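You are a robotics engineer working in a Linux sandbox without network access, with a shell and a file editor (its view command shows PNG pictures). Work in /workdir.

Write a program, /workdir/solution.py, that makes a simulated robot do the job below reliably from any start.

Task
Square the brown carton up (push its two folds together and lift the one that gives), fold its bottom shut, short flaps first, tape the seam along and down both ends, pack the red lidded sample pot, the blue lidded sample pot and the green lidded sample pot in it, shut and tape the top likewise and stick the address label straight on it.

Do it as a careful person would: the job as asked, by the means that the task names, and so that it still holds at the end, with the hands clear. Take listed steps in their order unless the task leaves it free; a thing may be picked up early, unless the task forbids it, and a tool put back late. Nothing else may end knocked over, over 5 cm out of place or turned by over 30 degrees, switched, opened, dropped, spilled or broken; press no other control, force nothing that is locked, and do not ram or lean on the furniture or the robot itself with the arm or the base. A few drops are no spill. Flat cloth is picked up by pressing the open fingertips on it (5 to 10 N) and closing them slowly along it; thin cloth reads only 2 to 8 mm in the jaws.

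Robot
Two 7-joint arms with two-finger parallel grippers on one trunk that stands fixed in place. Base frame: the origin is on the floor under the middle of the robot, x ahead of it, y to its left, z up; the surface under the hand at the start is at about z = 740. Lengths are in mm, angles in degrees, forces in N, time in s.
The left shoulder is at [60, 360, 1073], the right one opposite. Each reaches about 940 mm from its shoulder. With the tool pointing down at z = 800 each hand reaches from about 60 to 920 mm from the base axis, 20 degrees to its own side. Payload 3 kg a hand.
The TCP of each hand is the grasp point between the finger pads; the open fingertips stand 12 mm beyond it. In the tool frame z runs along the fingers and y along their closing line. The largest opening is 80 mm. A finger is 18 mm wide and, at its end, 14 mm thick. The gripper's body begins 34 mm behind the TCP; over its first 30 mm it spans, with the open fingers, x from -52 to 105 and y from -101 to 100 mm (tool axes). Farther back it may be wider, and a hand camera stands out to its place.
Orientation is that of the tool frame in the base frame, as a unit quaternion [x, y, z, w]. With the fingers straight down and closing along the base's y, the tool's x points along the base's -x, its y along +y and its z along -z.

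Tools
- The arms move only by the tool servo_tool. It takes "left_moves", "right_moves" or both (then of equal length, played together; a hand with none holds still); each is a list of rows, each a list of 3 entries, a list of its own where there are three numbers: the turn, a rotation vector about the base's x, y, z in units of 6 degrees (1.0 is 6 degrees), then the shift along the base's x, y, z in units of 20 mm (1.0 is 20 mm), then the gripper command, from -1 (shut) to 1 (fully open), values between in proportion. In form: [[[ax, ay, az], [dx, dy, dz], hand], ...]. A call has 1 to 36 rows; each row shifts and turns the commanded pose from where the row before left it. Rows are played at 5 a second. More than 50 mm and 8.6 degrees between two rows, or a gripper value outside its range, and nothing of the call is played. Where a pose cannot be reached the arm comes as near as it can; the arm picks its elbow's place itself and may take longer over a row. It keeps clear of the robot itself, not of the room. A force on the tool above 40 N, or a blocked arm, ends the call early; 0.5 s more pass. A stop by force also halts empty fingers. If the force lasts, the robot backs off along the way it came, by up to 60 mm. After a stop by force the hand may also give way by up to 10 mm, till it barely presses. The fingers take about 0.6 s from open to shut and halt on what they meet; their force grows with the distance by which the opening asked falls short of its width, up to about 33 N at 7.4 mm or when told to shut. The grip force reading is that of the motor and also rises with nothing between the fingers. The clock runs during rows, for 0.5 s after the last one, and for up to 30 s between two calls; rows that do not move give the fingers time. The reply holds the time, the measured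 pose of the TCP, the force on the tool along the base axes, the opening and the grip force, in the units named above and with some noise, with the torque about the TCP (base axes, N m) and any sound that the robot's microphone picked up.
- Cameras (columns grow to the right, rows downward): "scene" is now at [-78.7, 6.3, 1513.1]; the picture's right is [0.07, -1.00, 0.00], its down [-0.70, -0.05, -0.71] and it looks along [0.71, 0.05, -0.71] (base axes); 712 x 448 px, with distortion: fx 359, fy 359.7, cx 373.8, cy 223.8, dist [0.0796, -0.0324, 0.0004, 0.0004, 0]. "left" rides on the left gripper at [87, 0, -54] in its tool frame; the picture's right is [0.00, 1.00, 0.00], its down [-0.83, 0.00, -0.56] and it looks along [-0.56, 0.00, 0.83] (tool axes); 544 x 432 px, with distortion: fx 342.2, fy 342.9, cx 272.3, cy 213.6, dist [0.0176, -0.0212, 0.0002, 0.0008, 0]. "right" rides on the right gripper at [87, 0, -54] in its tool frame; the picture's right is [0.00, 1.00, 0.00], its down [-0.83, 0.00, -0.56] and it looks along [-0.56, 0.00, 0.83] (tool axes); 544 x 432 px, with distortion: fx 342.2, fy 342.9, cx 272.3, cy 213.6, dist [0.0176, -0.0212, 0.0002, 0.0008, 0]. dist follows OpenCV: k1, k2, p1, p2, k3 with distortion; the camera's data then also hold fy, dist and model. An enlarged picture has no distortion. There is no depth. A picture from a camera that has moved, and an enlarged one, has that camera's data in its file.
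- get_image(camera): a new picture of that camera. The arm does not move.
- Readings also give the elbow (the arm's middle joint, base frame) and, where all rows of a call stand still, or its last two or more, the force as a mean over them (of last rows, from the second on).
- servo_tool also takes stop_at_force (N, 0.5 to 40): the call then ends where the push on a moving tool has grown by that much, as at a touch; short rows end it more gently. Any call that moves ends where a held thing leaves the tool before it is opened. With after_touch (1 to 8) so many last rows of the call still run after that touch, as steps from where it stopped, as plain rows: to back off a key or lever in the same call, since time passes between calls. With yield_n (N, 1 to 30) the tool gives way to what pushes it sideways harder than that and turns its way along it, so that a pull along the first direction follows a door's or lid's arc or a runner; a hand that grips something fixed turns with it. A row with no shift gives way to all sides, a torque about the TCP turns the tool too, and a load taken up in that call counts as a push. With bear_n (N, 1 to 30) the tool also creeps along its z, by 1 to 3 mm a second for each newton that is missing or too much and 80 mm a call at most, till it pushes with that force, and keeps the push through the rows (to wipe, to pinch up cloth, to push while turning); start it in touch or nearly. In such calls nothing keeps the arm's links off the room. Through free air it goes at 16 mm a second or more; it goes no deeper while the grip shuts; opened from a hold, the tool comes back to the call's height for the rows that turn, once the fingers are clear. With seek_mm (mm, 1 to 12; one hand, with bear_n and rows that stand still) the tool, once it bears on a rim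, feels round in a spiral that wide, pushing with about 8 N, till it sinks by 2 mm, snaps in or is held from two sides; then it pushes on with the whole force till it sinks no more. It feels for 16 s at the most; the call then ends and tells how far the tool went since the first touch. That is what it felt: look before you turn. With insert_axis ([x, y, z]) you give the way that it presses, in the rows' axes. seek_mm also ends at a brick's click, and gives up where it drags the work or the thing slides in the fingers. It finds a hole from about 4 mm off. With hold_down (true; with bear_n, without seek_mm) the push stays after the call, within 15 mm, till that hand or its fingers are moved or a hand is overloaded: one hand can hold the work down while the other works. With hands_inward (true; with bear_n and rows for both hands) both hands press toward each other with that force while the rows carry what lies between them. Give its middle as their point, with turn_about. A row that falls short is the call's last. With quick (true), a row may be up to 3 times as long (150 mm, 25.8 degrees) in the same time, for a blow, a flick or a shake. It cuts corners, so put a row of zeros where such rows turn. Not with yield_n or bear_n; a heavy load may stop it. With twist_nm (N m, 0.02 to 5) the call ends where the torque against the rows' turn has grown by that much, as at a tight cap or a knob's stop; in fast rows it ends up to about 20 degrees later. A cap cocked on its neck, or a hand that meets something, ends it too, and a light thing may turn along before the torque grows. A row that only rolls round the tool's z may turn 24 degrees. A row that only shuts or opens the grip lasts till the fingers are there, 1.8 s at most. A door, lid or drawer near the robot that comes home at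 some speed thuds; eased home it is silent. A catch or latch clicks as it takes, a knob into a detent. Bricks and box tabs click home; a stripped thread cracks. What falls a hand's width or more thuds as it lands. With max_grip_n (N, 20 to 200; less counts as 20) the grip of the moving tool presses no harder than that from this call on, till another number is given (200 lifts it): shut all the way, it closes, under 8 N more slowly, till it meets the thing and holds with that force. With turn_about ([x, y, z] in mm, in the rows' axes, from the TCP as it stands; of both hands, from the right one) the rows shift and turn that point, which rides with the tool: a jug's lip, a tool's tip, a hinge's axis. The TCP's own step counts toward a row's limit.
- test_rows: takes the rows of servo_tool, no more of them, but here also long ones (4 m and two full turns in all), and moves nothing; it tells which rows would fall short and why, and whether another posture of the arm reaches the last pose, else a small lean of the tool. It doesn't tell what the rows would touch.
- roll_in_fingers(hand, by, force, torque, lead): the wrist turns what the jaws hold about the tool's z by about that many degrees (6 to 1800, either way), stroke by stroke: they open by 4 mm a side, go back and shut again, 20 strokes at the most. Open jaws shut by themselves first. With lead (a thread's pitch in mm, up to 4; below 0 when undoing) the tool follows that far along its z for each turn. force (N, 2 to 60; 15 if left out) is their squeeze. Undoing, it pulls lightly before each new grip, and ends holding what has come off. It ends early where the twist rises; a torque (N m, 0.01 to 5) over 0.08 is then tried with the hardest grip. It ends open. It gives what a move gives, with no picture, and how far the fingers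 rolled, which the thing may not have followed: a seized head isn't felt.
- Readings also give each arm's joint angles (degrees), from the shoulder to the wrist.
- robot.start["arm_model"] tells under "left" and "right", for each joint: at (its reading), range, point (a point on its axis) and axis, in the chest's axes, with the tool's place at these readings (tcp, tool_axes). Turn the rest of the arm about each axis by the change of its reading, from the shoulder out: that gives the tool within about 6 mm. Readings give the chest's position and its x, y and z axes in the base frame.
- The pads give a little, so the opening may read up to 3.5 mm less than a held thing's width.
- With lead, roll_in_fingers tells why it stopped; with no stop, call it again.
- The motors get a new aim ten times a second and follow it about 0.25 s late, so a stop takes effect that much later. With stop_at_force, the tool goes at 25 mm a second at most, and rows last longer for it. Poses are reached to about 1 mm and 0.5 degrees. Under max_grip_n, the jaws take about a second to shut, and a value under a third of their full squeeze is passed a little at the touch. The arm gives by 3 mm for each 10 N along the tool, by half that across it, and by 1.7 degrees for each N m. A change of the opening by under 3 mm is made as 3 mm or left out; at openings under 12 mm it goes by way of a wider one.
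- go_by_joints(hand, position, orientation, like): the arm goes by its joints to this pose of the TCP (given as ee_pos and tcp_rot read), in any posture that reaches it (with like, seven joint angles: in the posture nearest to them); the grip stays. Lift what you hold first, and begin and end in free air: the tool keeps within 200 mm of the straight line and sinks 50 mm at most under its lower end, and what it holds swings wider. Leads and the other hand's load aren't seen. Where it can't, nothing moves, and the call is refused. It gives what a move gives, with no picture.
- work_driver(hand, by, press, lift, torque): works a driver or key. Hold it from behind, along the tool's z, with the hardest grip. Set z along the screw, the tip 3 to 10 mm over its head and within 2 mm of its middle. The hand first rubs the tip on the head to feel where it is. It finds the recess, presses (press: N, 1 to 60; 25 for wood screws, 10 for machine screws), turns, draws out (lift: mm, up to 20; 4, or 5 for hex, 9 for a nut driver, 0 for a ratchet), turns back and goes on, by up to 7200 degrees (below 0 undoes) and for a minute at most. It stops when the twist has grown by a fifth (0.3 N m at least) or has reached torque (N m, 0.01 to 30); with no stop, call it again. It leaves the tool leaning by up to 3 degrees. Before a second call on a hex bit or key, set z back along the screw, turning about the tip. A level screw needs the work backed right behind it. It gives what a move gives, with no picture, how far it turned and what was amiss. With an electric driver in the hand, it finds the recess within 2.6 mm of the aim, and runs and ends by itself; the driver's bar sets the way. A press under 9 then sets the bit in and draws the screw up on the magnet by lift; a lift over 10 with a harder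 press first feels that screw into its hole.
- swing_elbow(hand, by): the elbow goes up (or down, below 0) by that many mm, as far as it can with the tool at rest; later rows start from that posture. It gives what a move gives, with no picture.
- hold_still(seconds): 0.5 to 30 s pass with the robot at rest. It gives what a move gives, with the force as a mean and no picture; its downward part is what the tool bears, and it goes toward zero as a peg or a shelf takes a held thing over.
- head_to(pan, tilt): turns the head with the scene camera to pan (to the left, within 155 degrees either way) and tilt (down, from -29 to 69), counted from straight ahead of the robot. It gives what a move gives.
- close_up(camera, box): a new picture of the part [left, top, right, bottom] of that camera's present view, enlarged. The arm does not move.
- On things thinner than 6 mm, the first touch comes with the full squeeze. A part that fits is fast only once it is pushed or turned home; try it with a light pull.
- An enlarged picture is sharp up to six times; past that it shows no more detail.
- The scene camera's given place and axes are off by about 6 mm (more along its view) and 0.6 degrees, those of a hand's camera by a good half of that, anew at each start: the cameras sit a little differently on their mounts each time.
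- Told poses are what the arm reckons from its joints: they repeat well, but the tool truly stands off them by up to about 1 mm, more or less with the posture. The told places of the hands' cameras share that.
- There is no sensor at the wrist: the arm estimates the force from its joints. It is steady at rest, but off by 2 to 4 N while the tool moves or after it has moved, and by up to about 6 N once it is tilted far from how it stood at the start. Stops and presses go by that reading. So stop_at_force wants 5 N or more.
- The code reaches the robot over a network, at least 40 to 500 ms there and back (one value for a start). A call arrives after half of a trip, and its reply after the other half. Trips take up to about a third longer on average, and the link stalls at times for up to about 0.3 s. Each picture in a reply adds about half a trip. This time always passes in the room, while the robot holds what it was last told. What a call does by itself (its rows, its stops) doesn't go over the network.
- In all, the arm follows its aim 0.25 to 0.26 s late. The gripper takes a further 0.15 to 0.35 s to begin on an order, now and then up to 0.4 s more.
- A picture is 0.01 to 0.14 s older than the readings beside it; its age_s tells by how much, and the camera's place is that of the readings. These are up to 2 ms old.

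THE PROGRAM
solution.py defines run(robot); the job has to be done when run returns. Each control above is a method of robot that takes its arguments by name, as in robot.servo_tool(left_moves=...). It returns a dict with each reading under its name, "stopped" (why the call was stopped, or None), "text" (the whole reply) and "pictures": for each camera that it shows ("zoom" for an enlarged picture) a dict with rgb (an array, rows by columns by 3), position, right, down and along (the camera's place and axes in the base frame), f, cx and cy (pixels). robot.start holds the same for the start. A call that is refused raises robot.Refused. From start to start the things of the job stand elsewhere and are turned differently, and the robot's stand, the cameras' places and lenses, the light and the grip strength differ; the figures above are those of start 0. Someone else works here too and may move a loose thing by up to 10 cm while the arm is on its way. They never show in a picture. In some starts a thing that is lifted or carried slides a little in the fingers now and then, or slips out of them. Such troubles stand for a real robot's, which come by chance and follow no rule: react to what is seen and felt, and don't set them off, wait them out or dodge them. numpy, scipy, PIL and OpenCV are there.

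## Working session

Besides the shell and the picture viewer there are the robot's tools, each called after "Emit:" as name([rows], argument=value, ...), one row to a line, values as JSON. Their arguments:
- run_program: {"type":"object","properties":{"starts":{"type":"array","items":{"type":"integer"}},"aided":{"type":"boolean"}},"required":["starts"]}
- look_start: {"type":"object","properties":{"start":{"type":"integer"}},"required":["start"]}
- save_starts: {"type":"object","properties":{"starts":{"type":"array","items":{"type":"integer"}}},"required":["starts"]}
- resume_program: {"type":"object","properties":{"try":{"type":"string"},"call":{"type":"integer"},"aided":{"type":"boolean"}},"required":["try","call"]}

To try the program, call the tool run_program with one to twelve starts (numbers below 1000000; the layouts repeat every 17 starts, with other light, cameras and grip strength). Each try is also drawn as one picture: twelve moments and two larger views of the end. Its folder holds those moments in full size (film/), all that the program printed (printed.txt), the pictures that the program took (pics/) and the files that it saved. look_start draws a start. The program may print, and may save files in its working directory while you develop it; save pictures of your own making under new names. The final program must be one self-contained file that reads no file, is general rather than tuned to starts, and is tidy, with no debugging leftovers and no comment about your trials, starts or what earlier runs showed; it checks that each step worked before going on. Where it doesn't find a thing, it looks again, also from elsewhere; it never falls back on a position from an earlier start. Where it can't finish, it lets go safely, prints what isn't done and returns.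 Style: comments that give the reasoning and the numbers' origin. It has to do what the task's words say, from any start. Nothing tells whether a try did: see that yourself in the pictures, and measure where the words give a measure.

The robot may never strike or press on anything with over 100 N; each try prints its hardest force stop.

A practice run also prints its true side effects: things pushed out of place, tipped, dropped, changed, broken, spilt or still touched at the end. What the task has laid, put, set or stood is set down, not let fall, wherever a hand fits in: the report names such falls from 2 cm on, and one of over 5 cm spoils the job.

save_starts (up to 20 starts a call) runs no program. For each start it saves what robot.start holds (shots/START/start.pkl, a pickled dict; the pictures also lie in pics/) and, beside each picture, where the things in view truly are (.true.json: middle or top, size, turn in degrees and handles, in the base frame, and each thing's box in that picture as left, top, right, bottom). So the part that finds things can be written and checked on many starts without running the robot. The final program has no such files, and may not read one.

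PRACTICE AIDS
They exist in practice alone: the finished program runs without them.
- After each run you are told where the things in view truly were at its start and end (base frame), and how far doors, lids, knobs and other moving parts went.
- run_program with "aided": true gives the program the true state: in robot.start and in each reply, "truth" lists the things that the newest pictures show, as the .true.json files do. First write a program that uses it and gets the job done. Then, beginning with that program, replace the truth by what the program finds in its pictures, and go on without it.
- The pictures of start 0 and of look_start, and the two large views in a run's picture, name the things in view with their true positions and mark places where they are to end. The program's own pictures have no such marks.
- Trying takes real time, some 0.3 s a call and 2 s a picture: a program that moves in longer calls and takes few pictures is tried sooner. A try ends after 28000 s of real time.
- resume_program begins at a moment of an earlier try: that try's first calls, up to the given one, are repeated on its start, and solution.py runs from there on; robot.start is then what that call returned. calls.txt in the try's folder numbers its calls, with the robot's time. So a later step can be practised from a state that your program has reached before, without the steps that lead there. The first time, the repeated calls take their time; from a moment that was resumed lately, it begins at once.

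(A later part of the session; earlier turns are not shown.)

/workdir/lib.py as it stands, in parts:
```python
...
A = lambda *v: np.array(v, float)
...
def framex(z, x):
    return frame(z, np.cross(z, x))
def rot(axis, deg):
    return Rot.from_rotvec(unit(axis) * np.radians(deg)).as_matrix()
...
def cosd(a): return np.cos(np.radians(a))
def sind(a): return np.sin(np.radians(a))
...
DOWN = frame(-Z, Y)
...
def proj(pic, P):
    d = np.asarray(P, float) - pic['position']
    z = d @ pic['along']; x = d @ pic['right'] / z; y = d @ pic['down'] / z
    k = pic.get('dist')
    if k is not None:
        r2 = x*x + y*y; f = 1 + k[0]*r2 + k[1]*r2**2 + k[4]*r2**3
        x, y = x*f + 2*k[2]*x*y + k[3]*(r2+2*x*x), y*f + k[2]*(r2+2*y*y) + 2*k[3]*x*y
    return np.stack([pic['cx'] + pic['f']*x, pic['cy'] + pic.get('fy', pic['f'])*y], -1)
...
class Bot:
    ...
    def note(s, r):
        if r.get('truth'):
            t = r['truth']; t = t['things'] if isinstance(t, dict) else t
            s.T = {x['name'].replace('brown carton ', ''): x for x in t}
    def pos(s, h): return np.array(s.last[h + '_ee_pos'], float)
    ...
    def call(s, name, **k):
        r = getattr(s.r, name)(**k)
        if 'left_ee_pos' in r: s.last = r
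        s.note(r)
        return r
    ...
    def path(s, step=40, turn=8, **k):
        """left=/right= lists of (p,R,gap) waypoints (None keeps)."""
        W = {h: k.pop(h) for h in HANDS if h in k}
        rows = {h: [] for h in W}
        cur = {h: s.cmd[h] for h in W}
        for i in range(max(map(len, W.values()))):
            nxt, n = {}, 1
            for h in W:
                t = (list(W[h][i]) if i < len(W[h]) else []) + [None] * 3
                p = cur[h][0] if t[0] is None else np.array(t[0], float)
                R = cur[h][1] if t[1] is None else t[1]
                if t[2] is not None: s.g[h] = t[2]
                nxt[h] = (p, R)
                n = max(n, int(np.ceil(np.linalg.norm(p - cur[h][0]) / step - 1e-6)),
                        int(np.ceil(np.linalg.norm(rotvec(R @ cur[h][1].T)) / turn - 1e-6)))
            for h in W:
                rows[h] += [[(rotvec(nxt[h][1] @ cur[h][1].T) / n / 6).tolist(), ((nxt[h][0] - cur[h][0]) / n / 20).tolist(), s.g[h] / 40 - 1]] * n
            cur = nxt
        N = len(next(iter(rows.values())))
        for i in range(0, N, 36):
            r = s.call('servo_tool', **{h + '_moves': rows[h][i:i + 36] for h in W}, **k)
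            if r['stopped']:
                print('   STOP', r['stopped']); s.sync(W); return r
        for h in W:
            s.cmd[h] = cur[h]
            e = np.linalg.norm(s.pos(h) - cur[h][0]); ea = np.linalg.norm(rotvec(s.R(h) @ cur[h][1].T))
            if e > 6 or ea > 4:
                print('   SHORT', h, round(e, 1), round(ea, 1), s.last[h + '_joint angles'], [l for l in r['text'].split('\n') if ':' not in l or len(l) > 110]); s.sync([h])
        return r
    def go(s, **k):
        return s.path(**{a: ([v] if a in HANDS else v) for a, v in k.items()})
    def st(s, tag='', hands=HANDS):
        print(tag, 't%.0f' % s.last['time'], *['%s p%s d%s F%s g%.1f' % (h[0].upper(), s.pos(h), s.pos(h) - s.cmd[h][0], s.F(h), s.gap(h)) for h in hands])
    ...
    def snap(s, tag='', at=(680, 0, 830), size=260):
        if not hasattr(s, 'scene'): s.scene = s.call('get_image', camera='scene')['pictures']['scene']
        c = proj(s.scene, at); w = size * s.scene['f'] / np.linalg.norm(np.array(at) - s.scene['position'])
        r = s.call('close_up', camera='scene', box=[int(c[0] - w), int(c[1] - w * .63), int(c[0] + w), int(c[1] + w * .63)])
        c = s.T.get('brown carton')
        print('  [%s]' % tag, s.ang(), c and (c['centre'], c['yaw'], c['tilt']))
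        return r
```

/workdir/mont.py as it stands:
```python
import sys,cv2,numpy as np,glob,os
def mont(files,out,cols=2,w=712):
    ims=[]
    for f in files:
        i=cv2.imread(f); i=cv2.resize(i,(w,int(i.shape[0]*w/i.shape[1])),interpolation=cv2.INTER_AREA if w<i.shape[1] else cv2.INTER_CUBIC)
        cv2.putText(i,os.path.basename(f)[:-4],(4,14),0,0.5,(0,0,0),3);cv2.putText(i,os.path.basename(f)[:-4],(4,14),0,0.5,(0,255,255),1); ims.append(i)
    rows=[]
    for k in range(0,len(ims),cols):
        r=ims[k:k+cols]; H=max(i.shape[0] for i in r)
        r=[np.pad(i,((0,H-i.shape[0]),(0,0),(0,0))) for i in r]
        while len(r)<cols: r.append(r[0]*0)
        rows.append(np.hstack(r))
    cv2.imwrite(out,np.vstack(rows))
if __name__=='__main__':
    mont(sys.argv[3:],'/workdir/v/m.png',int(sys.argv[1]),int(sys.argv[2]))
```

View /workdir/v/m.png

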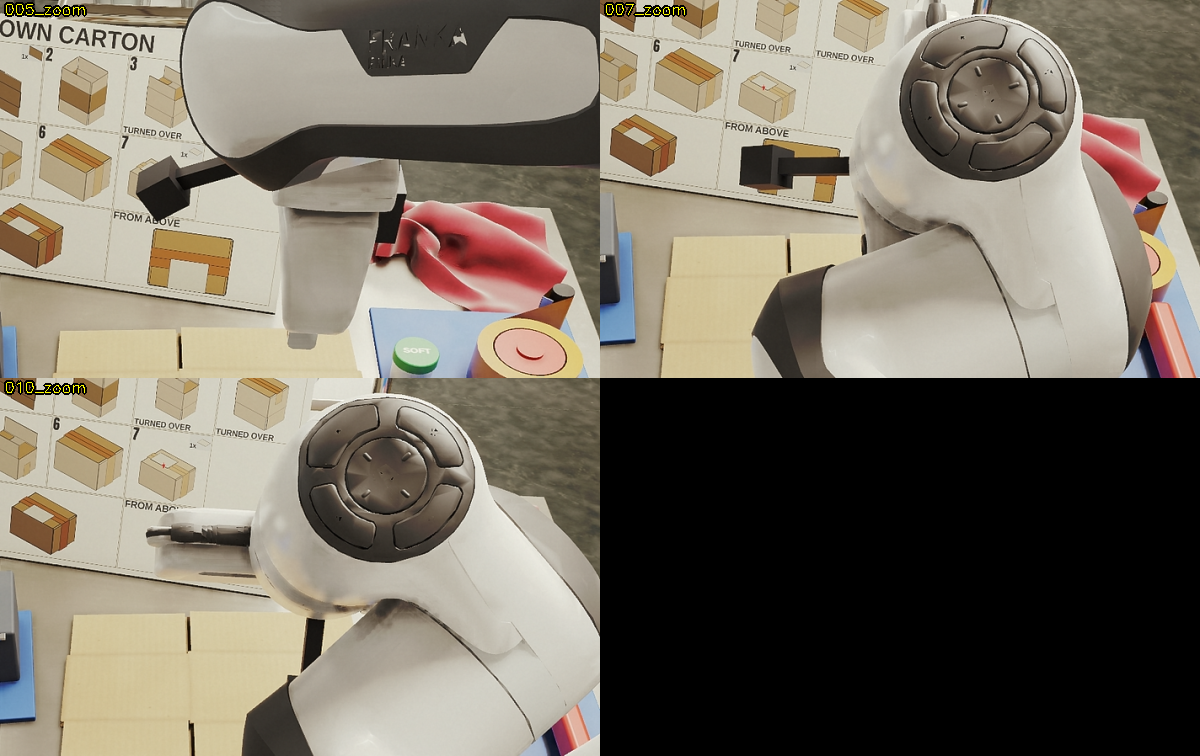

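```bash
cd /workdir; cat > lay.py <<'EOF'
import json,pickle,cv2,numpy as np
exec(open('lib.py').read())
def truth(i):
    t={}
    for c in ('scene','left','right'):
        t.update({x['name']:x for x in json.load(open(f'shots/{i}/pics/000_{c}.true.json'))['things']})
    return t
def ortho(pic,z,x0=480,x1=1130,y0=-520,y1=600,s=2):
    xs=np.arange(x1,x0,-s); ys=np.arange(y1,y0,-s)
    P=np.stack(np.broadcast_arrays(xs[:,None],ys[None,:],z),-1).astype(float)
    uv=proj(pic,P).astype(np.float32)
    return cv2.remap(pic['rgb'],uv[...,0],uv[...,1],cv2.INTER_LINEAR)
def rect(c,size,yaw):
    u=A(cosd(yaw),sind(yaw)); v=A(-u[1],u[0])
    return np.array([A(*c[:2])+a*u*size[0]/2+b*v*size[1]/2 for a,b in((1,1),(1,-1),(-1,-1),(-1,1))])
def dist(p,R): return -cv2.pointPolygonTest(R.astype(np.float32),(float(p[0]),float(p[1])),True)
if __name__=='__main__':
  ims=[]
  for i in range(17):
    t=truth(i); c=t['brown carton']; u=A(cosd(c['yaw']),sind(c['yaw'])); C=A(*c['centre'][:2])
    Lf=C-100*u; Rf=C+240*u
    R={k:rect(t[k]['centre'],t[k]['size'],t[k]['yaw']) for k in('sample board','label board','label feeder')}
    print(i,'right fold-board %.0f  left fold-board %.0f feeder %.0f'%(dist(Rf,R['sample board']),dist(Lf,R['label board']),dist(Lf,R['label feeder'])),'gap y %.0f..%.0f'%(R['sample board'][:,1].max(),min(R['label board'][:,1].min(),R['label feeder'][:,1].min())), [k for k in t if 'carton' not in k and 'pot' not in k and 'label' not in k and 'gun' not in k and 'board' not in k])
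    d=pickle.load(open(f'shots/{i}/start.pkl','rb'))
    o=ortho(d['pictures']['scene'],742.,s=2.8)[...,::-1].copy()
    for x in range(500,1101,100): cv2.line(o,(0,int((1130-x)/2.8)),(12,int((1130-x)/2.8)),(0,0,255))
    for y in range(-500,601,100): cv2.line(o,(int((600-y)/2.8),o.shape[0]-(12 if y else 20)),(int((600-y)/2.8),o.shape[0]),(0,0,255))
    cv2.putText(o,str(i),(20,20),0,.6,(0,255,255),2); ims.append(o)
  ims=ims[1:]
  cv2.imwrite('v/m.png',np.vstack([np.hstack(ims[k:k+4]) for k in range(0,16,4)]))
EOF
python3 lay.py
```

```text
0 right fold-board 20  left fold-board 34 feeder 49 gap y -204..177 []
1 right fold-board 20  left fold-board 73 feeder 88 gap y -180..227 []
2 right fold-board 32  left fold-board 93 feeder 108 gap y -185..243 []
3 right fold-board 61  left fold-board 52 feeder 67 gap y -219..223 []
4 right fold-board 36  left fold-board 85 feeder 101 gap y -96..360 []
5 right fold-board 15  left fold-board 53 feeder 67 gap y -194..177 []
6 right fold-board 21  left fold-board 72 feeder 87 gap y -199..191 []
7 right fold-board 37  left fold-board 86 feeder 101 gap y -132..271 []
8 right fold-board 24  left fold-board 25 feeder 69 gap y -198..187 []
9 right fold-board 7  left fold-board 65 feeder 79 gap y -173..225 []Traceback (most recent call last):
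  File "/workdir/lay.py", line 22, in <module>
    R={k:rect(t[k]['centre'],t[k]['size'],t[k]['yaw']) for k in('sample board','label board','label feeder')}
              ~^^^
KeyError: 'label board'
```

View /workdir/v/m.png

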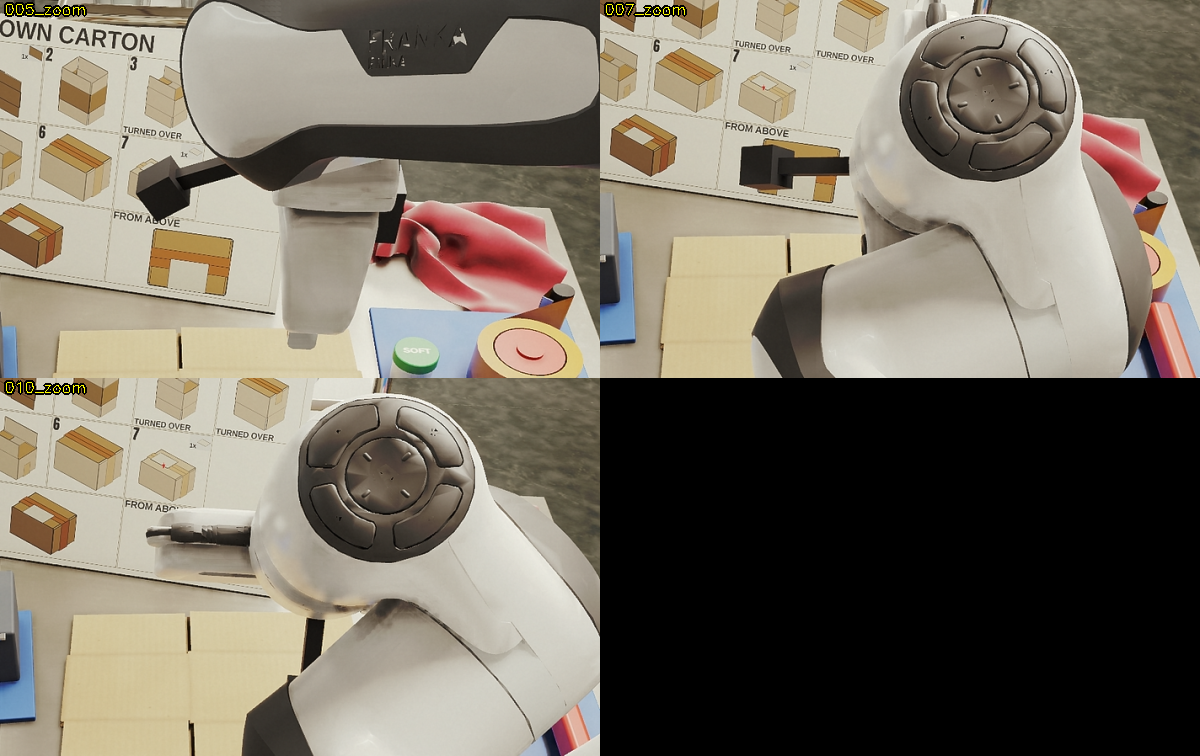

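```bash
cd /workdir; sed -i "s/    R={k:rect/    t.setdefault('label board',t['label feeder']); t.setdefault('sample board',dict(centre=np.array(t['blue lidded sample pot']['centre'])+[45,-84,0],size=[230,320],yaw=t['blue lidded sample pot']['yaw']))\n    R={k:rect/" lay.py; python3 lay.py | tail -7
```

```text
3 right fold-board 61  left fold-board 52 feeder 67 gap y -219..223 []
4 right fold-board 36  left fold-board 85 feeder 101 gap y -96..360 []
5 right fold-board 15  left fold-board 53 feeder 67 gap y -194..177 []
6 right fold-board 21  left fold-board 72 feeder 87 gap y -199..191 []
7 right fold-board 37  left fold-board 86 feeder 101 gap y -132..271 []
8 right fold-board 24  left fold-board 25 feeder 69 gap y -198..187 []
9 right fold-board 7  left fold-board 65 feeder 79 gap y -173..225 []Traceback (most recent call last):
  File "/workdir/lay.py", line 22, in <module>
    t.setdefault('label board',t['label feeder']); t.setdefault('sample board',dict(centre=np.array(t['blue lidded sample pot']['centre'])+[45,-84,0],size=[230,320],yaw=t['blue lidded sample pot']['yaw']))
                               ~^^^^^^^^^^^^^^^^
KeyError: 'label feeder'
```

View /workdir/v/m.png

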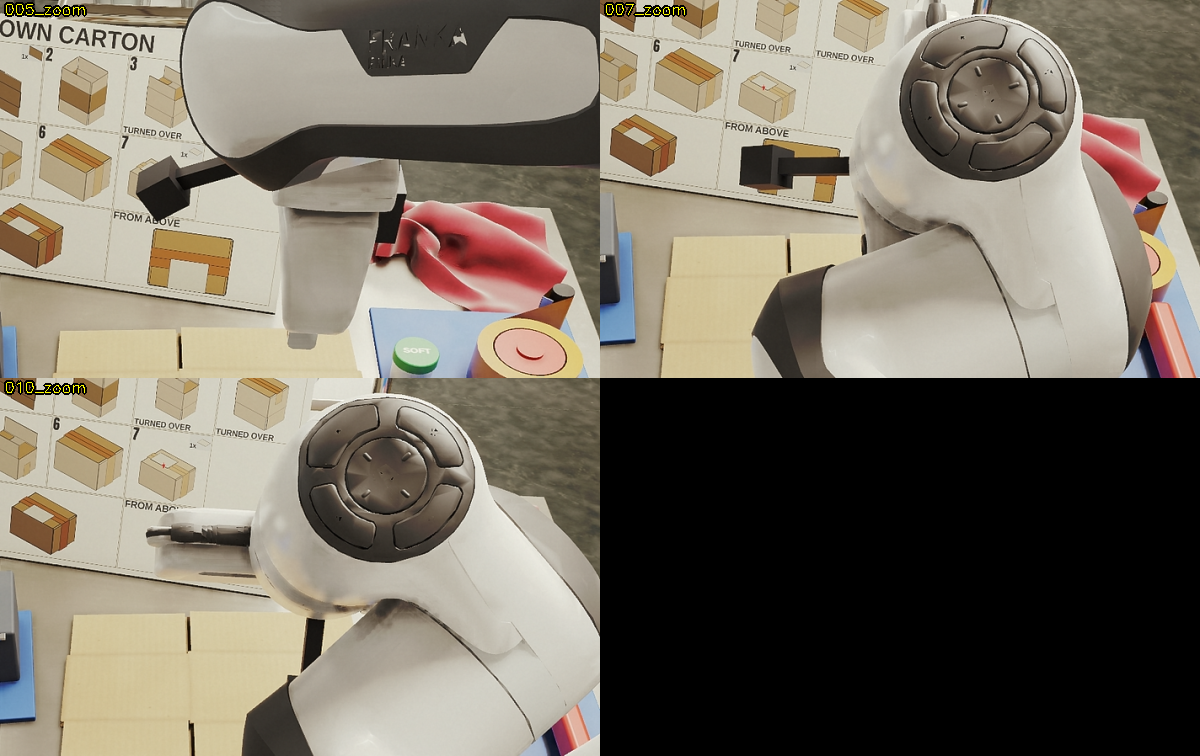

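```bash
cd /workdir; sed -i "s/    t.setdefault('label board'/    t.setdefault('label feeder',dict(t['address label'],size=[120,118])); t.setdefault('label board'/" lay.py; rm v/m.png; python3 lay.py | tail -7
```

```text
10 right fold-board 3  left fold-board 86 feeder 86 gap y -181..227 []
11 right fold-board 15  left fold-board 48 feeder 64 gap y -185..190 []
12 right fold-board 32  left fold-board 71 feeder 86 gap y -187..210 []
13 right fold-board 31  left fold-board 27 feeder 68 gap y -204..188 []
14 right fold-board 56  left fold-board 82 feeder 97 gap y -224..242 []
15 right fold-board 15  left fold-board 52 feeder 68 gap y -195..201 []
16 right fold-board 43  left fold-board 56 feeder 70 gap y -210..214 []
```

View /workdir/v/m.png

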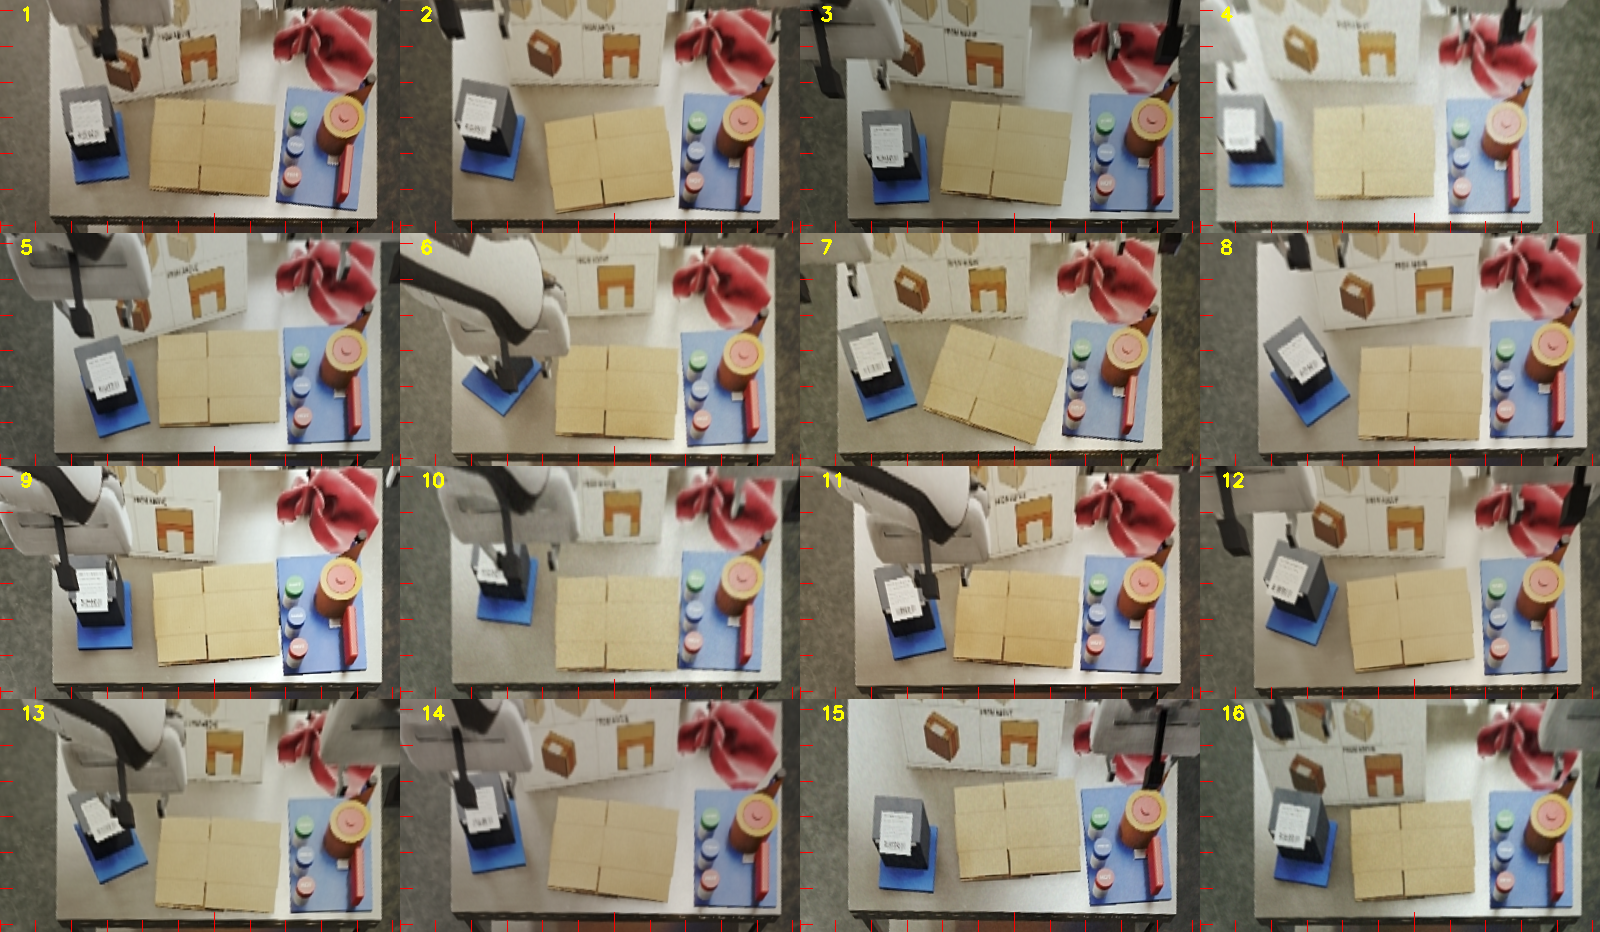

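```bash
cd /workdir; cat > solution.py <<'EOF'
exec(open('/workdir/lib.py').read())
def run(robot):
    b = Bot(robot)
    c=b.T['brown carton']; u=A(cosd(c['yaw']),sind(c['yaw']),0); a=np.cross(Z,u); C=A(*c['centre'][:2],740)
    Lf=C-101*u; Rf=C+241*u
    RL=framex(-Z,-u); RR=framex(-Z,-u)
    b.go(left=(Lf-u*16+Z*160,RL,70), right=(Rf+u*16+Z*160,RR,70))
    b.go(left=(Lf-u*16+Z*30,), right=(Rf+u*16+Z*30,))
    b.go(left=(Lf-u*16+Z*13.5,), right=(Rf+u*16+Z*15,),step=5); b.st('down')
    b.go(left=(Lf-u*9+Z*13.5,),step=3)
    b.go(right=(Rf+u*3+Z*15,),stop_at_force=6,step=2); b.st('touch')
    p0=b.cmd['right'][0]; print('err',(p0-Rf)@u-9)
    b.snap('touch')
    def P(th): return p0+u*(140*(cosd(th)-1)-1.5)+Z*140*(sind(th)-sind(2))
    def sweep(t0,t1):
        ts=np.linspace(t0,t1,int(abs(t1-t0)/3)+2)[1:]
        b.path(right=[(P(t),) for t in ts]); b.st('th%d'%t1); b.snap(str(t1))
    sweep(2,12); sweep(12,30); sweep(30,60)
    b.go(left=(b.cmd['left'][0]+u*3+Z*3,rot(a,-25)@RL))
    sweep(60,90); sweep(90,97)
    b.go(right=(b.cmd['right'][0]+u*70,),step=8); b.st(); b.snap('rel')
    b.call('hold_still',seconds=10); b.snap('later')
EOF
```

```text
(no output)
```

Emit:
run_program(starts=[2], aided=true)

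```text
start 2: the program ran to its end; ended at 34 s after 22 calls; force stops 0; side effects: none; picture: runs/005_start2/film.png
truly, at the start (base frame, mm): brown carton middle [674.0, 77.0, 742.0], turned -83.0 degrees; red lidded sample pot middle [582.0, -216.0, 770.0], turned -93.0 degrees; brown carton inside top [624.0, 71.0, 813.0], turned -83.0 degrees; blue lidded sample pot middle [662.0, -220.0, 770.0], turned -93.0 degrees; green lidded sample pot middle [741.0, -224.0, 770.0], turned -93.0 degrees; address label middle [712.0, 337.0, 823.0], turned -101.0 degrees; red tape gun middle [694.0, -347.0, 777.0], turned -3.0 degrees; sample board middle [703.0, -308.0, 744.0], turned -93.0 degrees; brown carton left bottom flap middle [583.0, 97.0, 748.0], turned to 0.0 degrees (shut 90.0, open 0.0); label feeder middle [745.0, 331.0, 785.0], turned -101.0 degrees; brown carton left wall middle [670.0, 107.0, 748.0], turned to 2.0 degrees (shut 90.0, open 0.0); brown carton front bottom flap middle [583.0, 66.0, 742.0], turned to 0.0 degrees (shut 90.0, open 0.0); brown carton right bottom flap middle [607.0, -102.0, 744.0], turned to -0.0 degrees (shut 90.0, open 0.0); brown carton back bottom flap middle [600.0, -73.0, 751.0], turned to 0.0 degrees (shut 90.0, open 0.0); label board middle [729.0, 334.0, 744.0], turned -101.0 degrees; brown carton right wall middle [694.0, -92.0, 744.0], turned to 2.0 degrees (shut 90.0, open 0.0)
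truly, at the end (base frame, mm): brown carton middle [675.0, 73.0, 742.0], turned -83.0 degrees; red lidded sample pot middle [583.0, -214.0, 770.0], turned -91.0 degrees; brown carton inside top [625.0, 67.0, 813.0], turned -83.0 degrees; blue lidded sample pot middle [663.0, -216.0, 770.0], turned -91.0 degrees; green lidded sample pot middle [741.0, -217.0, 770.0], turned -91.0 degrees; address label middle [712.0, 337.0, 823.0], turned -101.0 degrees; brown carton left wall middle [671.0, 103.0, 748.0], turned to 2.0 degrees (shut 90.0, open 0.0); brown carton left bottom flap middle [584.0, 93.0, 748.0], turned to 0.0 degrees (shut 90.0, open 0.0); brown carton left top flap middle [758.0, 113.0, 748.0], turned to 0.0 degrees (shut 90.0, open 0.0); brown carton back wall middle [691.0, -66.0, 751.0], turned to 178.0 degrees (shut 90.0, open 0.0); brown carton front bottom flap middle [584.0, 63.0, 742.0], turned to 0.0 degrees (shut 90.0, open 0.0); brown carton front top flap middle [765.0, 84.0, 742.0], turned to 0.0 degrees (shut 90.0, open 0.0); label board middle [729.0, 334.0, 744.0], turned -101.0 degrees; brown carton back top flap middle [781.0, -55.0, 751.0], turned to 0.0 degrees (shut 90.0, open 0.0); brown carton back bottom flap middle [600.0, -76.0, 751.0], turned to 0.0 degrees (shut 90.0, open 0.0); label feeder middle [745.0, 331.0, 785.0], turned -101.0 degrees
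truly, parts that move: brown carton left bottom flap turns from 90 (shut) to 0 (open) degrees: 0 at the start, 0 to 0 on the way, 0 at the end; brown carton left wall turns from 90 (shut) to 0 (open) degrees: 2 at the start, 2 to 2 on the way, 2 at the end; brown carton front bottom flap turns from 90 (shut) to 0 (open) degrees: 0 at the start, 0 to 0 on the way, 0 at the end; brown carton right bottom flap turns from 90 (shut) to 0 (open) degrees: -0 at the start, -0 to -0 on the way, -0 at the end; brown carton back bottom flap turns from 90 (shut) to 0 (open) degrees: 0 at the start, 0 to 0 on the way, 0 at the end; brown carton right wall turns from 90 (shut) to 0 (open) degrees: 2 at the start, 2 to 2 on the way, 2 at the end; brown carton back wall turns from 90 (shut) to 0 (open) degrees: 178 at the start, 178 to 178 on the way, 178 at the end; brown carton left top flap turns from 90 (shut) to 0 (open) degrees: 0 at the start, 0 to 0 on the way, 0 at the end
down t6 L p[660.  193.1 753.5] d[ 0.3 -0.   0. ] F[-0.7  1.2  1.2] g70.1 R p[ 705.9 -177.7  760. ] d[0.6 0.4 5. ] F[-3.1  0.7  9.1] g70.1
   STOP stopped in row 5 (right hand): the force on the tool changed by as much as was asked; the commanded pose now lies on the row's line, as far along as the tool got
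touch t8 L p[661.  186.6 753.8] d[0.4 0.4 0.3] F[-0.7 -0.1  1.3] g70.1 R p[ 706.3 -174.3  760. ] d[0. 0. 0.] F[-1.7  0.3 -0.8] g70.1
err 3.3632276994505084
  [touch] bw=178 fbf=0 ftf=0 lbf=0 ltf=0 lw=2 rbf=-0 rtf=-0 rw=2 ([674.0, 77.0, 742.0], -83.0, 0)
th12 t10 L p[661.  186.6 753.8] d[0.4 0.4 0.3] F[-0.6  0.1  1.2] g70.1 R p[ 705.5 -169.4  784. ] d[-0.2  0.4 -0.2] F[-0.9 -0.9 -1.6] g70.1
  [12] bw=178 fbf=0 ftf=0 lbf=0 ltf=0 lw=2 rbf=-0 rtf=-0 rw=2 ([674.0, 77.0, 742.0], -83.0, 0)
th30 t12 L p[661.  186.6 753.7] d[0.4 0.4 0.2] F[-0.5  0.1  1.1] g70.1 R p[ 704.4 -154.5  825.6] d[ 0.6 -0.3  0.5] F[-0.7 -1.   0.2] g70.1
  [30] btf=0 bw=178 fbf=0 ftf=0 lbf=0 ltf=0 lw=2 rbf=-0 rtf=-0 rw=2 ([674.0, 77.0, 742.0], -83.0, 0)
th60 t15 L p[661.  186.5 753.8] d[0.4 0.3 0.3] F[-0.6  0.   1.2] g70.1 R p[ 697.2 -103.3  875.7] d[-0.4  0.  -0.7] F[-0.5 -0.1 -1.3] g70.1
  [60] btf=0 bw=178 fbf=0 ftf=0 lbf=0 ltf=0 lw=2 rbf=-0 rtf=-0 rw=2 ([674.0, 77.0, 742.0], -83.0, 0)
th90 t19 L p[661.5 184.1 757.1] d[0.5 0.9 0.6] F[-1.8  2.5  0.5] g70.1 R p[688.3 -33.8 894.2] d[-0.8  0.1 -0.9] F[-1.1 -1.4  0.3] g70.1
  [90] btf=0 bw=178 fbf=0 ftf=0 lbf=0 ltf=0 lw=2 rw=2 ([675.0, 73.0, 742.0], -83.0, 0)
th97 t20 L p[661.5 184.1 757. ] d[0.5 0.9 0.5] F[-1.8  2.6  0.7] g70.1 R p[686.8 -17.1 893.4] d[-0.2 -0.2 -0.7] F[-0.2 -0.9 -0.5] g70.1
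  [97] btf=0 bw=178 fbf=0 ftf=0 lbf=0 ltf=0 lw=2 rw=2 ([675.0, 73.0, 742.0], -83.0, 0)
 t23 L p[661.4 184.1 757.1] d[0.4 0.9 0.6] F[-1.7  2.5  0.5] g70.1 R p[695.3 -86.1 893.6] d[-0.2  0.3 -0.5] F[-1.1 -0.3 -1. ] g70.1
  [rel] btf=0 bw=178 fbf=0 ftf=0 lbf=0 ltf=0 lw=2 rtf=-0 rw=2 ([675.0, 73.0, 742.0], -83.0, 0)
  [later] btf=0 bw=178 fbf=0 ftf=0 lbf=0 ltf=0 lw=2 rtf=-0 rw=2 ([675.0, 73.0, 742.0], -83.0, 0)
```

```bash
cd /workdir; cat > ex.py <<'EOF'
exec(open('/workdir/lib.py').read())
def flat(b):
    c=b.T['brown carton']; u=A(cosd(c['yaw']),sind(c['yaw']),0); return A(*c['centre'][:2],740),u,np.cross(Z,u)
def drag(b,C1,yaw1):
    C,u,a=flat(b); u1=A(cosd(yaw1),sind(yaw1),0)
    R=framex(-Z,u); b.go(left=(C-u*30+Z*150,R,80),right=([560,-300,950],DOWN))
    b.go(left=(C-u*30+Z*30,))
    b.go(left=(C-u*30+Z*10,),stop_at_force=6,step=4); b.st('t')
    z=b.cmd['left'][0][2]-740-2.5
    b.go(left=(C-u*30+Z*z,)); b.st('p')
    b.go(left=(C1-u1*30+Z*z,framex(-Z,u1)),step=8,turn=2); b.st('dragged')
    b.go(left=(C1-u1*30+Z*150,)); b.snap('drag')
EOF
cat > solution.py <<'EOF'
exec(open('/workdir/ex.py').read())
def run(robot):
    b = Bot(robot)
    drag(b,A(630,100,740),-90)
    C,u,a=flat(b)
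    Lf=C-101*u; Rf=C+241*u
    RL=framex(-Z,-u); RR=framex(-Z,-u)
    b.go(left=(Lf-u*16+Z*160,RL,70), right=(Rf+u*16+Z*160,RR,70))
    b.go(left=(Lf-u*16+Z*30,), right=(Rf+u*16+Z*30,))
    b.go(left=(Lf-u*16+Z*13.5,), right=(Rf+u*16+Z*15,),step=5); b.st('down')
    b.go(left=(Lf-u*9+Z*13.5,),step=3)
    b.go(right=(Rf+u*0+Z*15,),stop_at_force=6,step=2); b.st('touch')
    p0=b.cmd['right'][0]; print('err',(p0-Rf)@u-9)
    b.snap('touch')
    def P(th): return p0+u*(140*(cosd(th)-1)-1.5)+Z*140*(sind(th)-sind(2))
    def sweep(t0,t1):
        ts=np.linspace(t0,t1,int(abs(t1-t0)/3)+2)[1:]
        b.path(right=[(P(t),) for t in ts]); b.st('th%d'%t1); b.snap(str(t1))
    sweep(2,12); sweep(12,30); sweep(30,60)
    b.go(left=(b.cmd['left'][0]+u*3+Z*3,rot(a,-25)@RL))
    sweep(60,90); sweep(90,97)
    b.go(right=(b.cmd['right'][0]+u*70,),step=8); b.st(); b.snap('rel')
    b.call('hold_still',seconds=10); b.snap('later')
EOF
```

```text
(no output)
```

Emit:
run_program(starts=[2], aided=true)

```text
start 2: the program ran to its end; ended at 45 s after 29 calls; force stops 1, the hardest at 40 N; side effects: wc label feed is still touched; picture: runs/006_start2/film.png
truly, at the start (base frame, mm): brown carton middle [674.0, 77.0, 742.0], turned -83.0 degrees; red lidded sample pot middle [582.0, -216.0, 770.0], turned -93.0 degrees; brown carton inside top [624.0, 71.0, 813.0], turned -83.0 degrees; blue lidded sample pot middle [662.0, -220.0, 770.0], turned -93.0 degrees; green lidded sample pot middle [741.0, -224.0, 770.0], turned -93.0 degrees; address label middle [712.0, 337.0, 823.0], turned -101.0 degrees; red tape gun middle [694.0, -347.0, 777.0], turned -3.0 degrees; sample board middle [703.0, -308.0, 744.0], turned -93.0 degrees; brown carton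 left bottom flap middle [583.0, 97.0, 748.0], turned to 0.0 degrees (shut 90.0, open 0.0); label feeder middle [745.0, 331.0, 785.0], turned -101.0 degrees; brown carton left wall middle [670.0, 107.0, 748.0], turned to 2.0 degrees (shut 90.0, open 0.0); brown carton front bottom flap middle [583.0, 66.0, 742.0], turned to 0.0 degrees (shut 90.0, open 0.0); brown carton right bottom flap middle [607.0, -102.0, 744.0], turned to -0.0 degrees (shut 90.0, open 0.0); brown carton back bottom flap middle [600.0, -73.0, 751.0], turned to 0.0 degrees (shut 90.0, open 0.0); label board middle [729.0, 334.0, 744.0], turned -101.0 degrees; brown carton right wall middle [694.0, -92.0, 744.0], turned to 2.0 degrees (shut 90.0, open 0.0)
truly, at the end (base frame, mm): brown carton middle [649.0, 104.0, 742.0], turned -83.0 degrees; red lidded sample pot middle [582.0, -216.0, 770.0], turned -93.0 degrees; brown carton inside top [599.0, 98.0, 813.0], turned -83.0 degrees; blue lidded sample pot middle [662.0, -220.0, 770.0], turned -93.0 degrees; green lidded sample pot middle [741.0, -224.0, 770.0], turned -93.0 degrees; address label middle [713.0, 340.0, 823.0], turned -101.0 degrees; brown carton left wall middle [645.0, 134.0, 748.0], turned to 2.0 degrees (shut 90.0, open 0.0); brown carton left top flap middle [732.0, 145.0, 748.0], turned to 0.1 degrees (shut 90.0, open 0.0); brown carton left bottom flap middle [558.0, 124.0, 748.0], turned to 0.3 degrees (shut 90.0, open 0.0); brown carton back wall middle [665.0, -34.0, 751.0], turned to 178.0 degrees (shut 90.0, open 0.0); brown carton front top flap middle [739.0, 115.0, 742.0], turned to 0.0 degrees (shut 90.0, open 0.0); brown carton front bottom flap middle [558.0, 93.0, 742.0], turned to 0.0 degrees (shut 90.0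, open 0.0); label board middle [729.0, 335.0, 744.0], turned -101.0 degrees; label feeder middle [745.0, 334.0, 785.0], turned -101.0 degrees; brown carton back bottom flap middle [575.0, -45.0, 750.0], turned to 0.2 degrees (shut 90.0, open 0.0); brown carton back top flap middle [756.0, -24.0, 750.0], turned to 0.2 degrees (shut 90.0, open 0.0)
truly, parts that move: brown carton left bottom flap turns from 90 (shut) to 0 (open) degrees: 0 at the start, 0 to 0.4 on the way, 0.3 at the end; brown carton left wall turns from 90 (shut) to 0 (open) degrees: 2 at the start, 2 to 2 on the way, 2 at the end; brown carton front bottom flap turns from 90 (shut) to 0 (open) degrees: 0 at the start, 0 to 0 on the way, 0 at the end; brown carton right bottom flap turns from 90 (shut) to 0 (open) degrees: -0 at the start, -0 to -0 on the way, -0 at the end; brown carton back bottom flap turns from 90 (shut) to 0 (open) degrees: 0 at the start, 0 to 0.2 on the way, 0.2 at the end; brown carton right wall turns from 90 (shut) to 0 (open) degrees: 2 at the start, 2 to 2 on the way, 2 at the end; brown carton left top flap turns from 90 (shut) to 0 (open) degrees: 0 at the start, 0 to 0.1 on the way, 0.1 at the end; brown carton front top flap turns from 90 (shut) to 0 (open) degrees: 0 at the start, 0 to 0 on the way, 0 at the end
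1.2 -0.2] g80.0
  [drag] bbf=0 btf=0 bw=178 fbf=0 ftf=0 lbf=0.4 ltf=0 lw=2 ([649.0, 94.0, 742.0], -83.0, 0)
down t18 L p[634.3 209.6 754.3] d[-0.4 -0.5  0.8] F[-0.7  2.3  0.8] g70.1 R p[ 680.6 -161.   753.9] d[ 0.3  0.1 -1.1] F[-1.   0.9  0.3] g70.1
   STOP stopped in row 7 (right hand): the force on the tool changed by as much as was asked; the commanded pose now lies on the row's line, as far along as the tool got
touch t21 L p[635.8 203.1 754.4] d[ 0.2 -0.1  0.9] F[-0.6  2.6  0.1] g70.1 R p[ 680.1 -151.5  754. ] d[0. 0. 0.] F[-1.  -1.3 -0.6] g70.1
err -2.5397831921553387
  [touch] bbf=0 btf=0 bw=178 ftf=0 lbf=0.4 ltf=0 lw=2 rbf=-0 rtf=-0 rw=2 ([648.0, 95.0, 742.0], -83.0, 0)
th12 t22 L p[635.6 205.  754.2] d[0.  1.8 0.7] F[-0.8  6.  -0.2] g70.1 R p[ 679.4 -148.7  778.4] d[-0.1 -1.7  0.2] F[-0.9 -3.7 -1.3] g70.1
  [12] btf=0 bw=178 fbf=0 ftf=0 lbf=0.4 ltf=0 lw=2 rbf=-0 rtf=-0 rw=2 ([648.0, 97.0, 749.0], -83.0, 4)
   SHORT right 7.3 0.4 [24.4, 38.6, -5.1, 101.5, 4.4, 40.4, 100.0] []
th30 t24 L p[635.8 209.1 754.2] d[0.2 5.9 0.7] F[-3.  13.7 -0.2] g70.1 R p[ 679.5 -138.4  820.3] d[0. 0. 0.] F[  0.8 -14.8  -0.3] g70.1
  [30] btf=0 bw=178 fbf=0 ftf=0 lbf=0.3 ltf=0 lw=2 rbf=-0 rtf=-0 rw=2 ([648.0, 103.0, 761.0], -83.0, 11)
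   STOP stopped in row 7 (right hand): the force on the tool passed its limit at 40 N (the readings are from after the stop); the commanded pose is now the measured one
th60 t26 L p[635.2 218.1 753.9] d[-0.4 14.9  0.4] F[-0.5  1.7  0.9] g70.1 R p[ 678.  -119.2  852.3] d[0. 0. 0.] F[-0.9 -0.1  0.8] g70.1
  [60] bw=178 fbf=0 ftf=0 lbf=0.3 ltf=0.1 lw=2 rbf=-0 rtf=-0 rw=2 ([648.0, 109.0, 742.0], -83.0, 0)
   SHORT left 12.2 1.9 [-22.2, 44.4, 32.4, 119.5, 3.6, 17.1, -85.7] []
th90 t31 L p[635.4 212.6 758.4] d[0.1 0.3 0.2] F[-2.5 -3.8  1.7] g70.1 R p[662.3 -12.9 889. ] d[-0.6 -1.8 -0.1] F[-1.1 -1.3 -1.1] g70.1
  [90] bbf=0.2 bw=178 fbf=0 ftf=0 lbf=0.3 ltf=0.1 lw=2 rw=2 ([649.0, 104.0, 742.0], -83.0, 0)
th97 t32 L p[635.4 212.7 758.4] d[0.1 0.4 0.2] F[-2.6 -3.3  1.7] g70.1 R p[660.3   4.9 888.1] d[-0.5 -1.   0. ] F[-0.1  0.  -1.3] g70.1
  [97] btf=0.2 bw=178 fbf=0 ftf=0 lbf=0.3 ltf=0.1 lw=2 rw=2 ([649.0, 104.0, 742.0], -83.0, 0)
 t35 L p[635.6 213.1 758.4] d[0.3 0.8 0.2] F[-2.2 -2.4  1.1] g70.1 R p[668.5 -64.3 888.6] d[-0.8 -0.7  0.5] F[-0.2  0.9  0.7] g70.1
  [rel] bbf=0.2 bw=178 fbf=0 ftf=0 lbf=0.3 ltf=0.1 lw=2 rw=2 ([649.0, 104.0, 742.0], -83.0, 0)
  [later] bbf=0.2 bw=178 fbf=0 ftf=0 lbf=0.3 ltf=0.1 lw=2 rw=2 ([649.0, 104.0, 742.0], -83.0, 0)
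```

```bash
cd /workdir; head -5 runs/006_start2/printed.txt; python3 mont.py 2 600 $(ls runs/006_start2/pics/*zoom.png | sed -n '2p;4p')
```

```text
   STOP stopped in row 4 (left hand): the force on the tool changed by as much as was asked; the commanded pose now lies on the row's line, as far along as the tool got
t t6 L p[670.9 106.  762.4] d[0. 0. 0.] F[-1.5  0.8  0.9] g80.0 R p[ 559.7 -299.9  949.8] d[-0.3  0.1 -0.2] F[-0.6  0.9 -0.4] g80.0
p t6 L p[670.5 106.3 762.3] d[ 0.2 -0.5  2.4] F[-0.3 -0.2  3.5] g80.0 R p[ 559.7 -299.9  949.8] d[-0.3  0.1 -0.2] F[-0.6  0.8 -0.4] g80.0
dragged t8 L p[630.4 129.9 761.9] d[ 0.4 -0.1  2. ] F[1.1 0.6 3.7] g80.0 R p[ 559.7 -299.9  949.8] d[-0.3  0.1 -0.2] F[-0.4  1.2 -0.2] g80.0
  [drag] bbf=0 btf=0 bw=178 fbf=0 ftf=0 lbf=0.4 ltf=0 lw=2 ([649.0, 94.0, 742.0], -83.0, 0)
```

View /workdir/v/m.png

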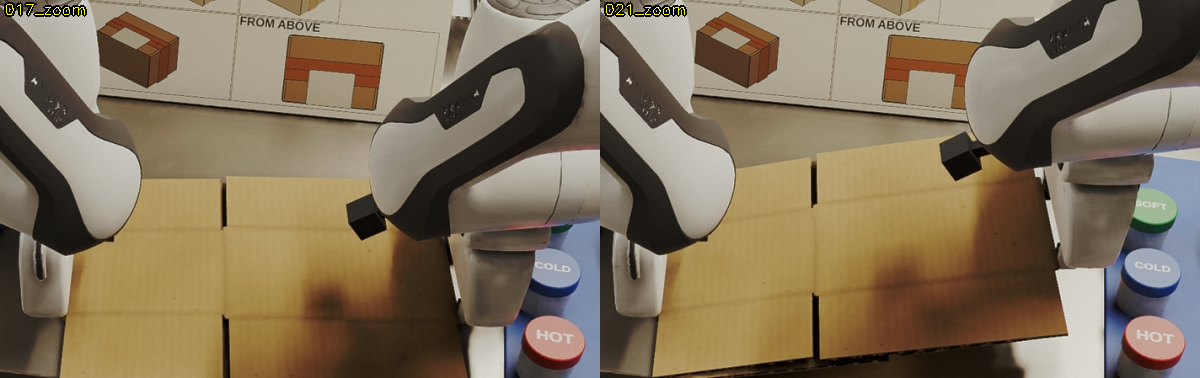

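```bash
cd /workdir; sed -i 's/\[2\]-740-2.5/[2]-740-5/' ex.py; sed -i "s/print('   STOP', r\['stopped'\])/print('   STOP', r['stopped'][8:75])/" lib.py; cat > solution.py <<'EOF'
exec(open('/workdir/ex.py').read())
def run(robot):
    b = Bot(robot)
    drag(b,A(620,92,740),-90)
    C,u,a=flat(b)
    Lf=C-101*u; Rf=C+241*u
    RL=framex(-Z,-u); RR=framex(-Z,-u)
    b.go(left=(Lf-u*16+Z*160,RL,70), right=(Rf+u*16+Z*160,RR,70))
    b.go(left=(Lf-u*16+Z*30,), right=(Rf+u*16+Z*30,))
    b.go(left=(Lf-u*16+Z*13.,), right=(Rf+u*16+Z*15,),step=5)
    b.go(left=(Lf-u*9+Z*13.,),step=3)
    b.go(right=(Rf-u*3+Z*15,),stop_at_force=6,step=2); b.st('touch')
    for i in range(3):
        b.go(left=(b.cmd['left'][0]+u*3,),right=(b.cmd['right'][0]-u*3,)); b.st('push')
        b.snap()
    for i in range(4):
        b.go(right=(b.cmd['right'][0]+Z*3,)); b.st('lift')
        b.snap()
EOF
```

```text
(no output)
```

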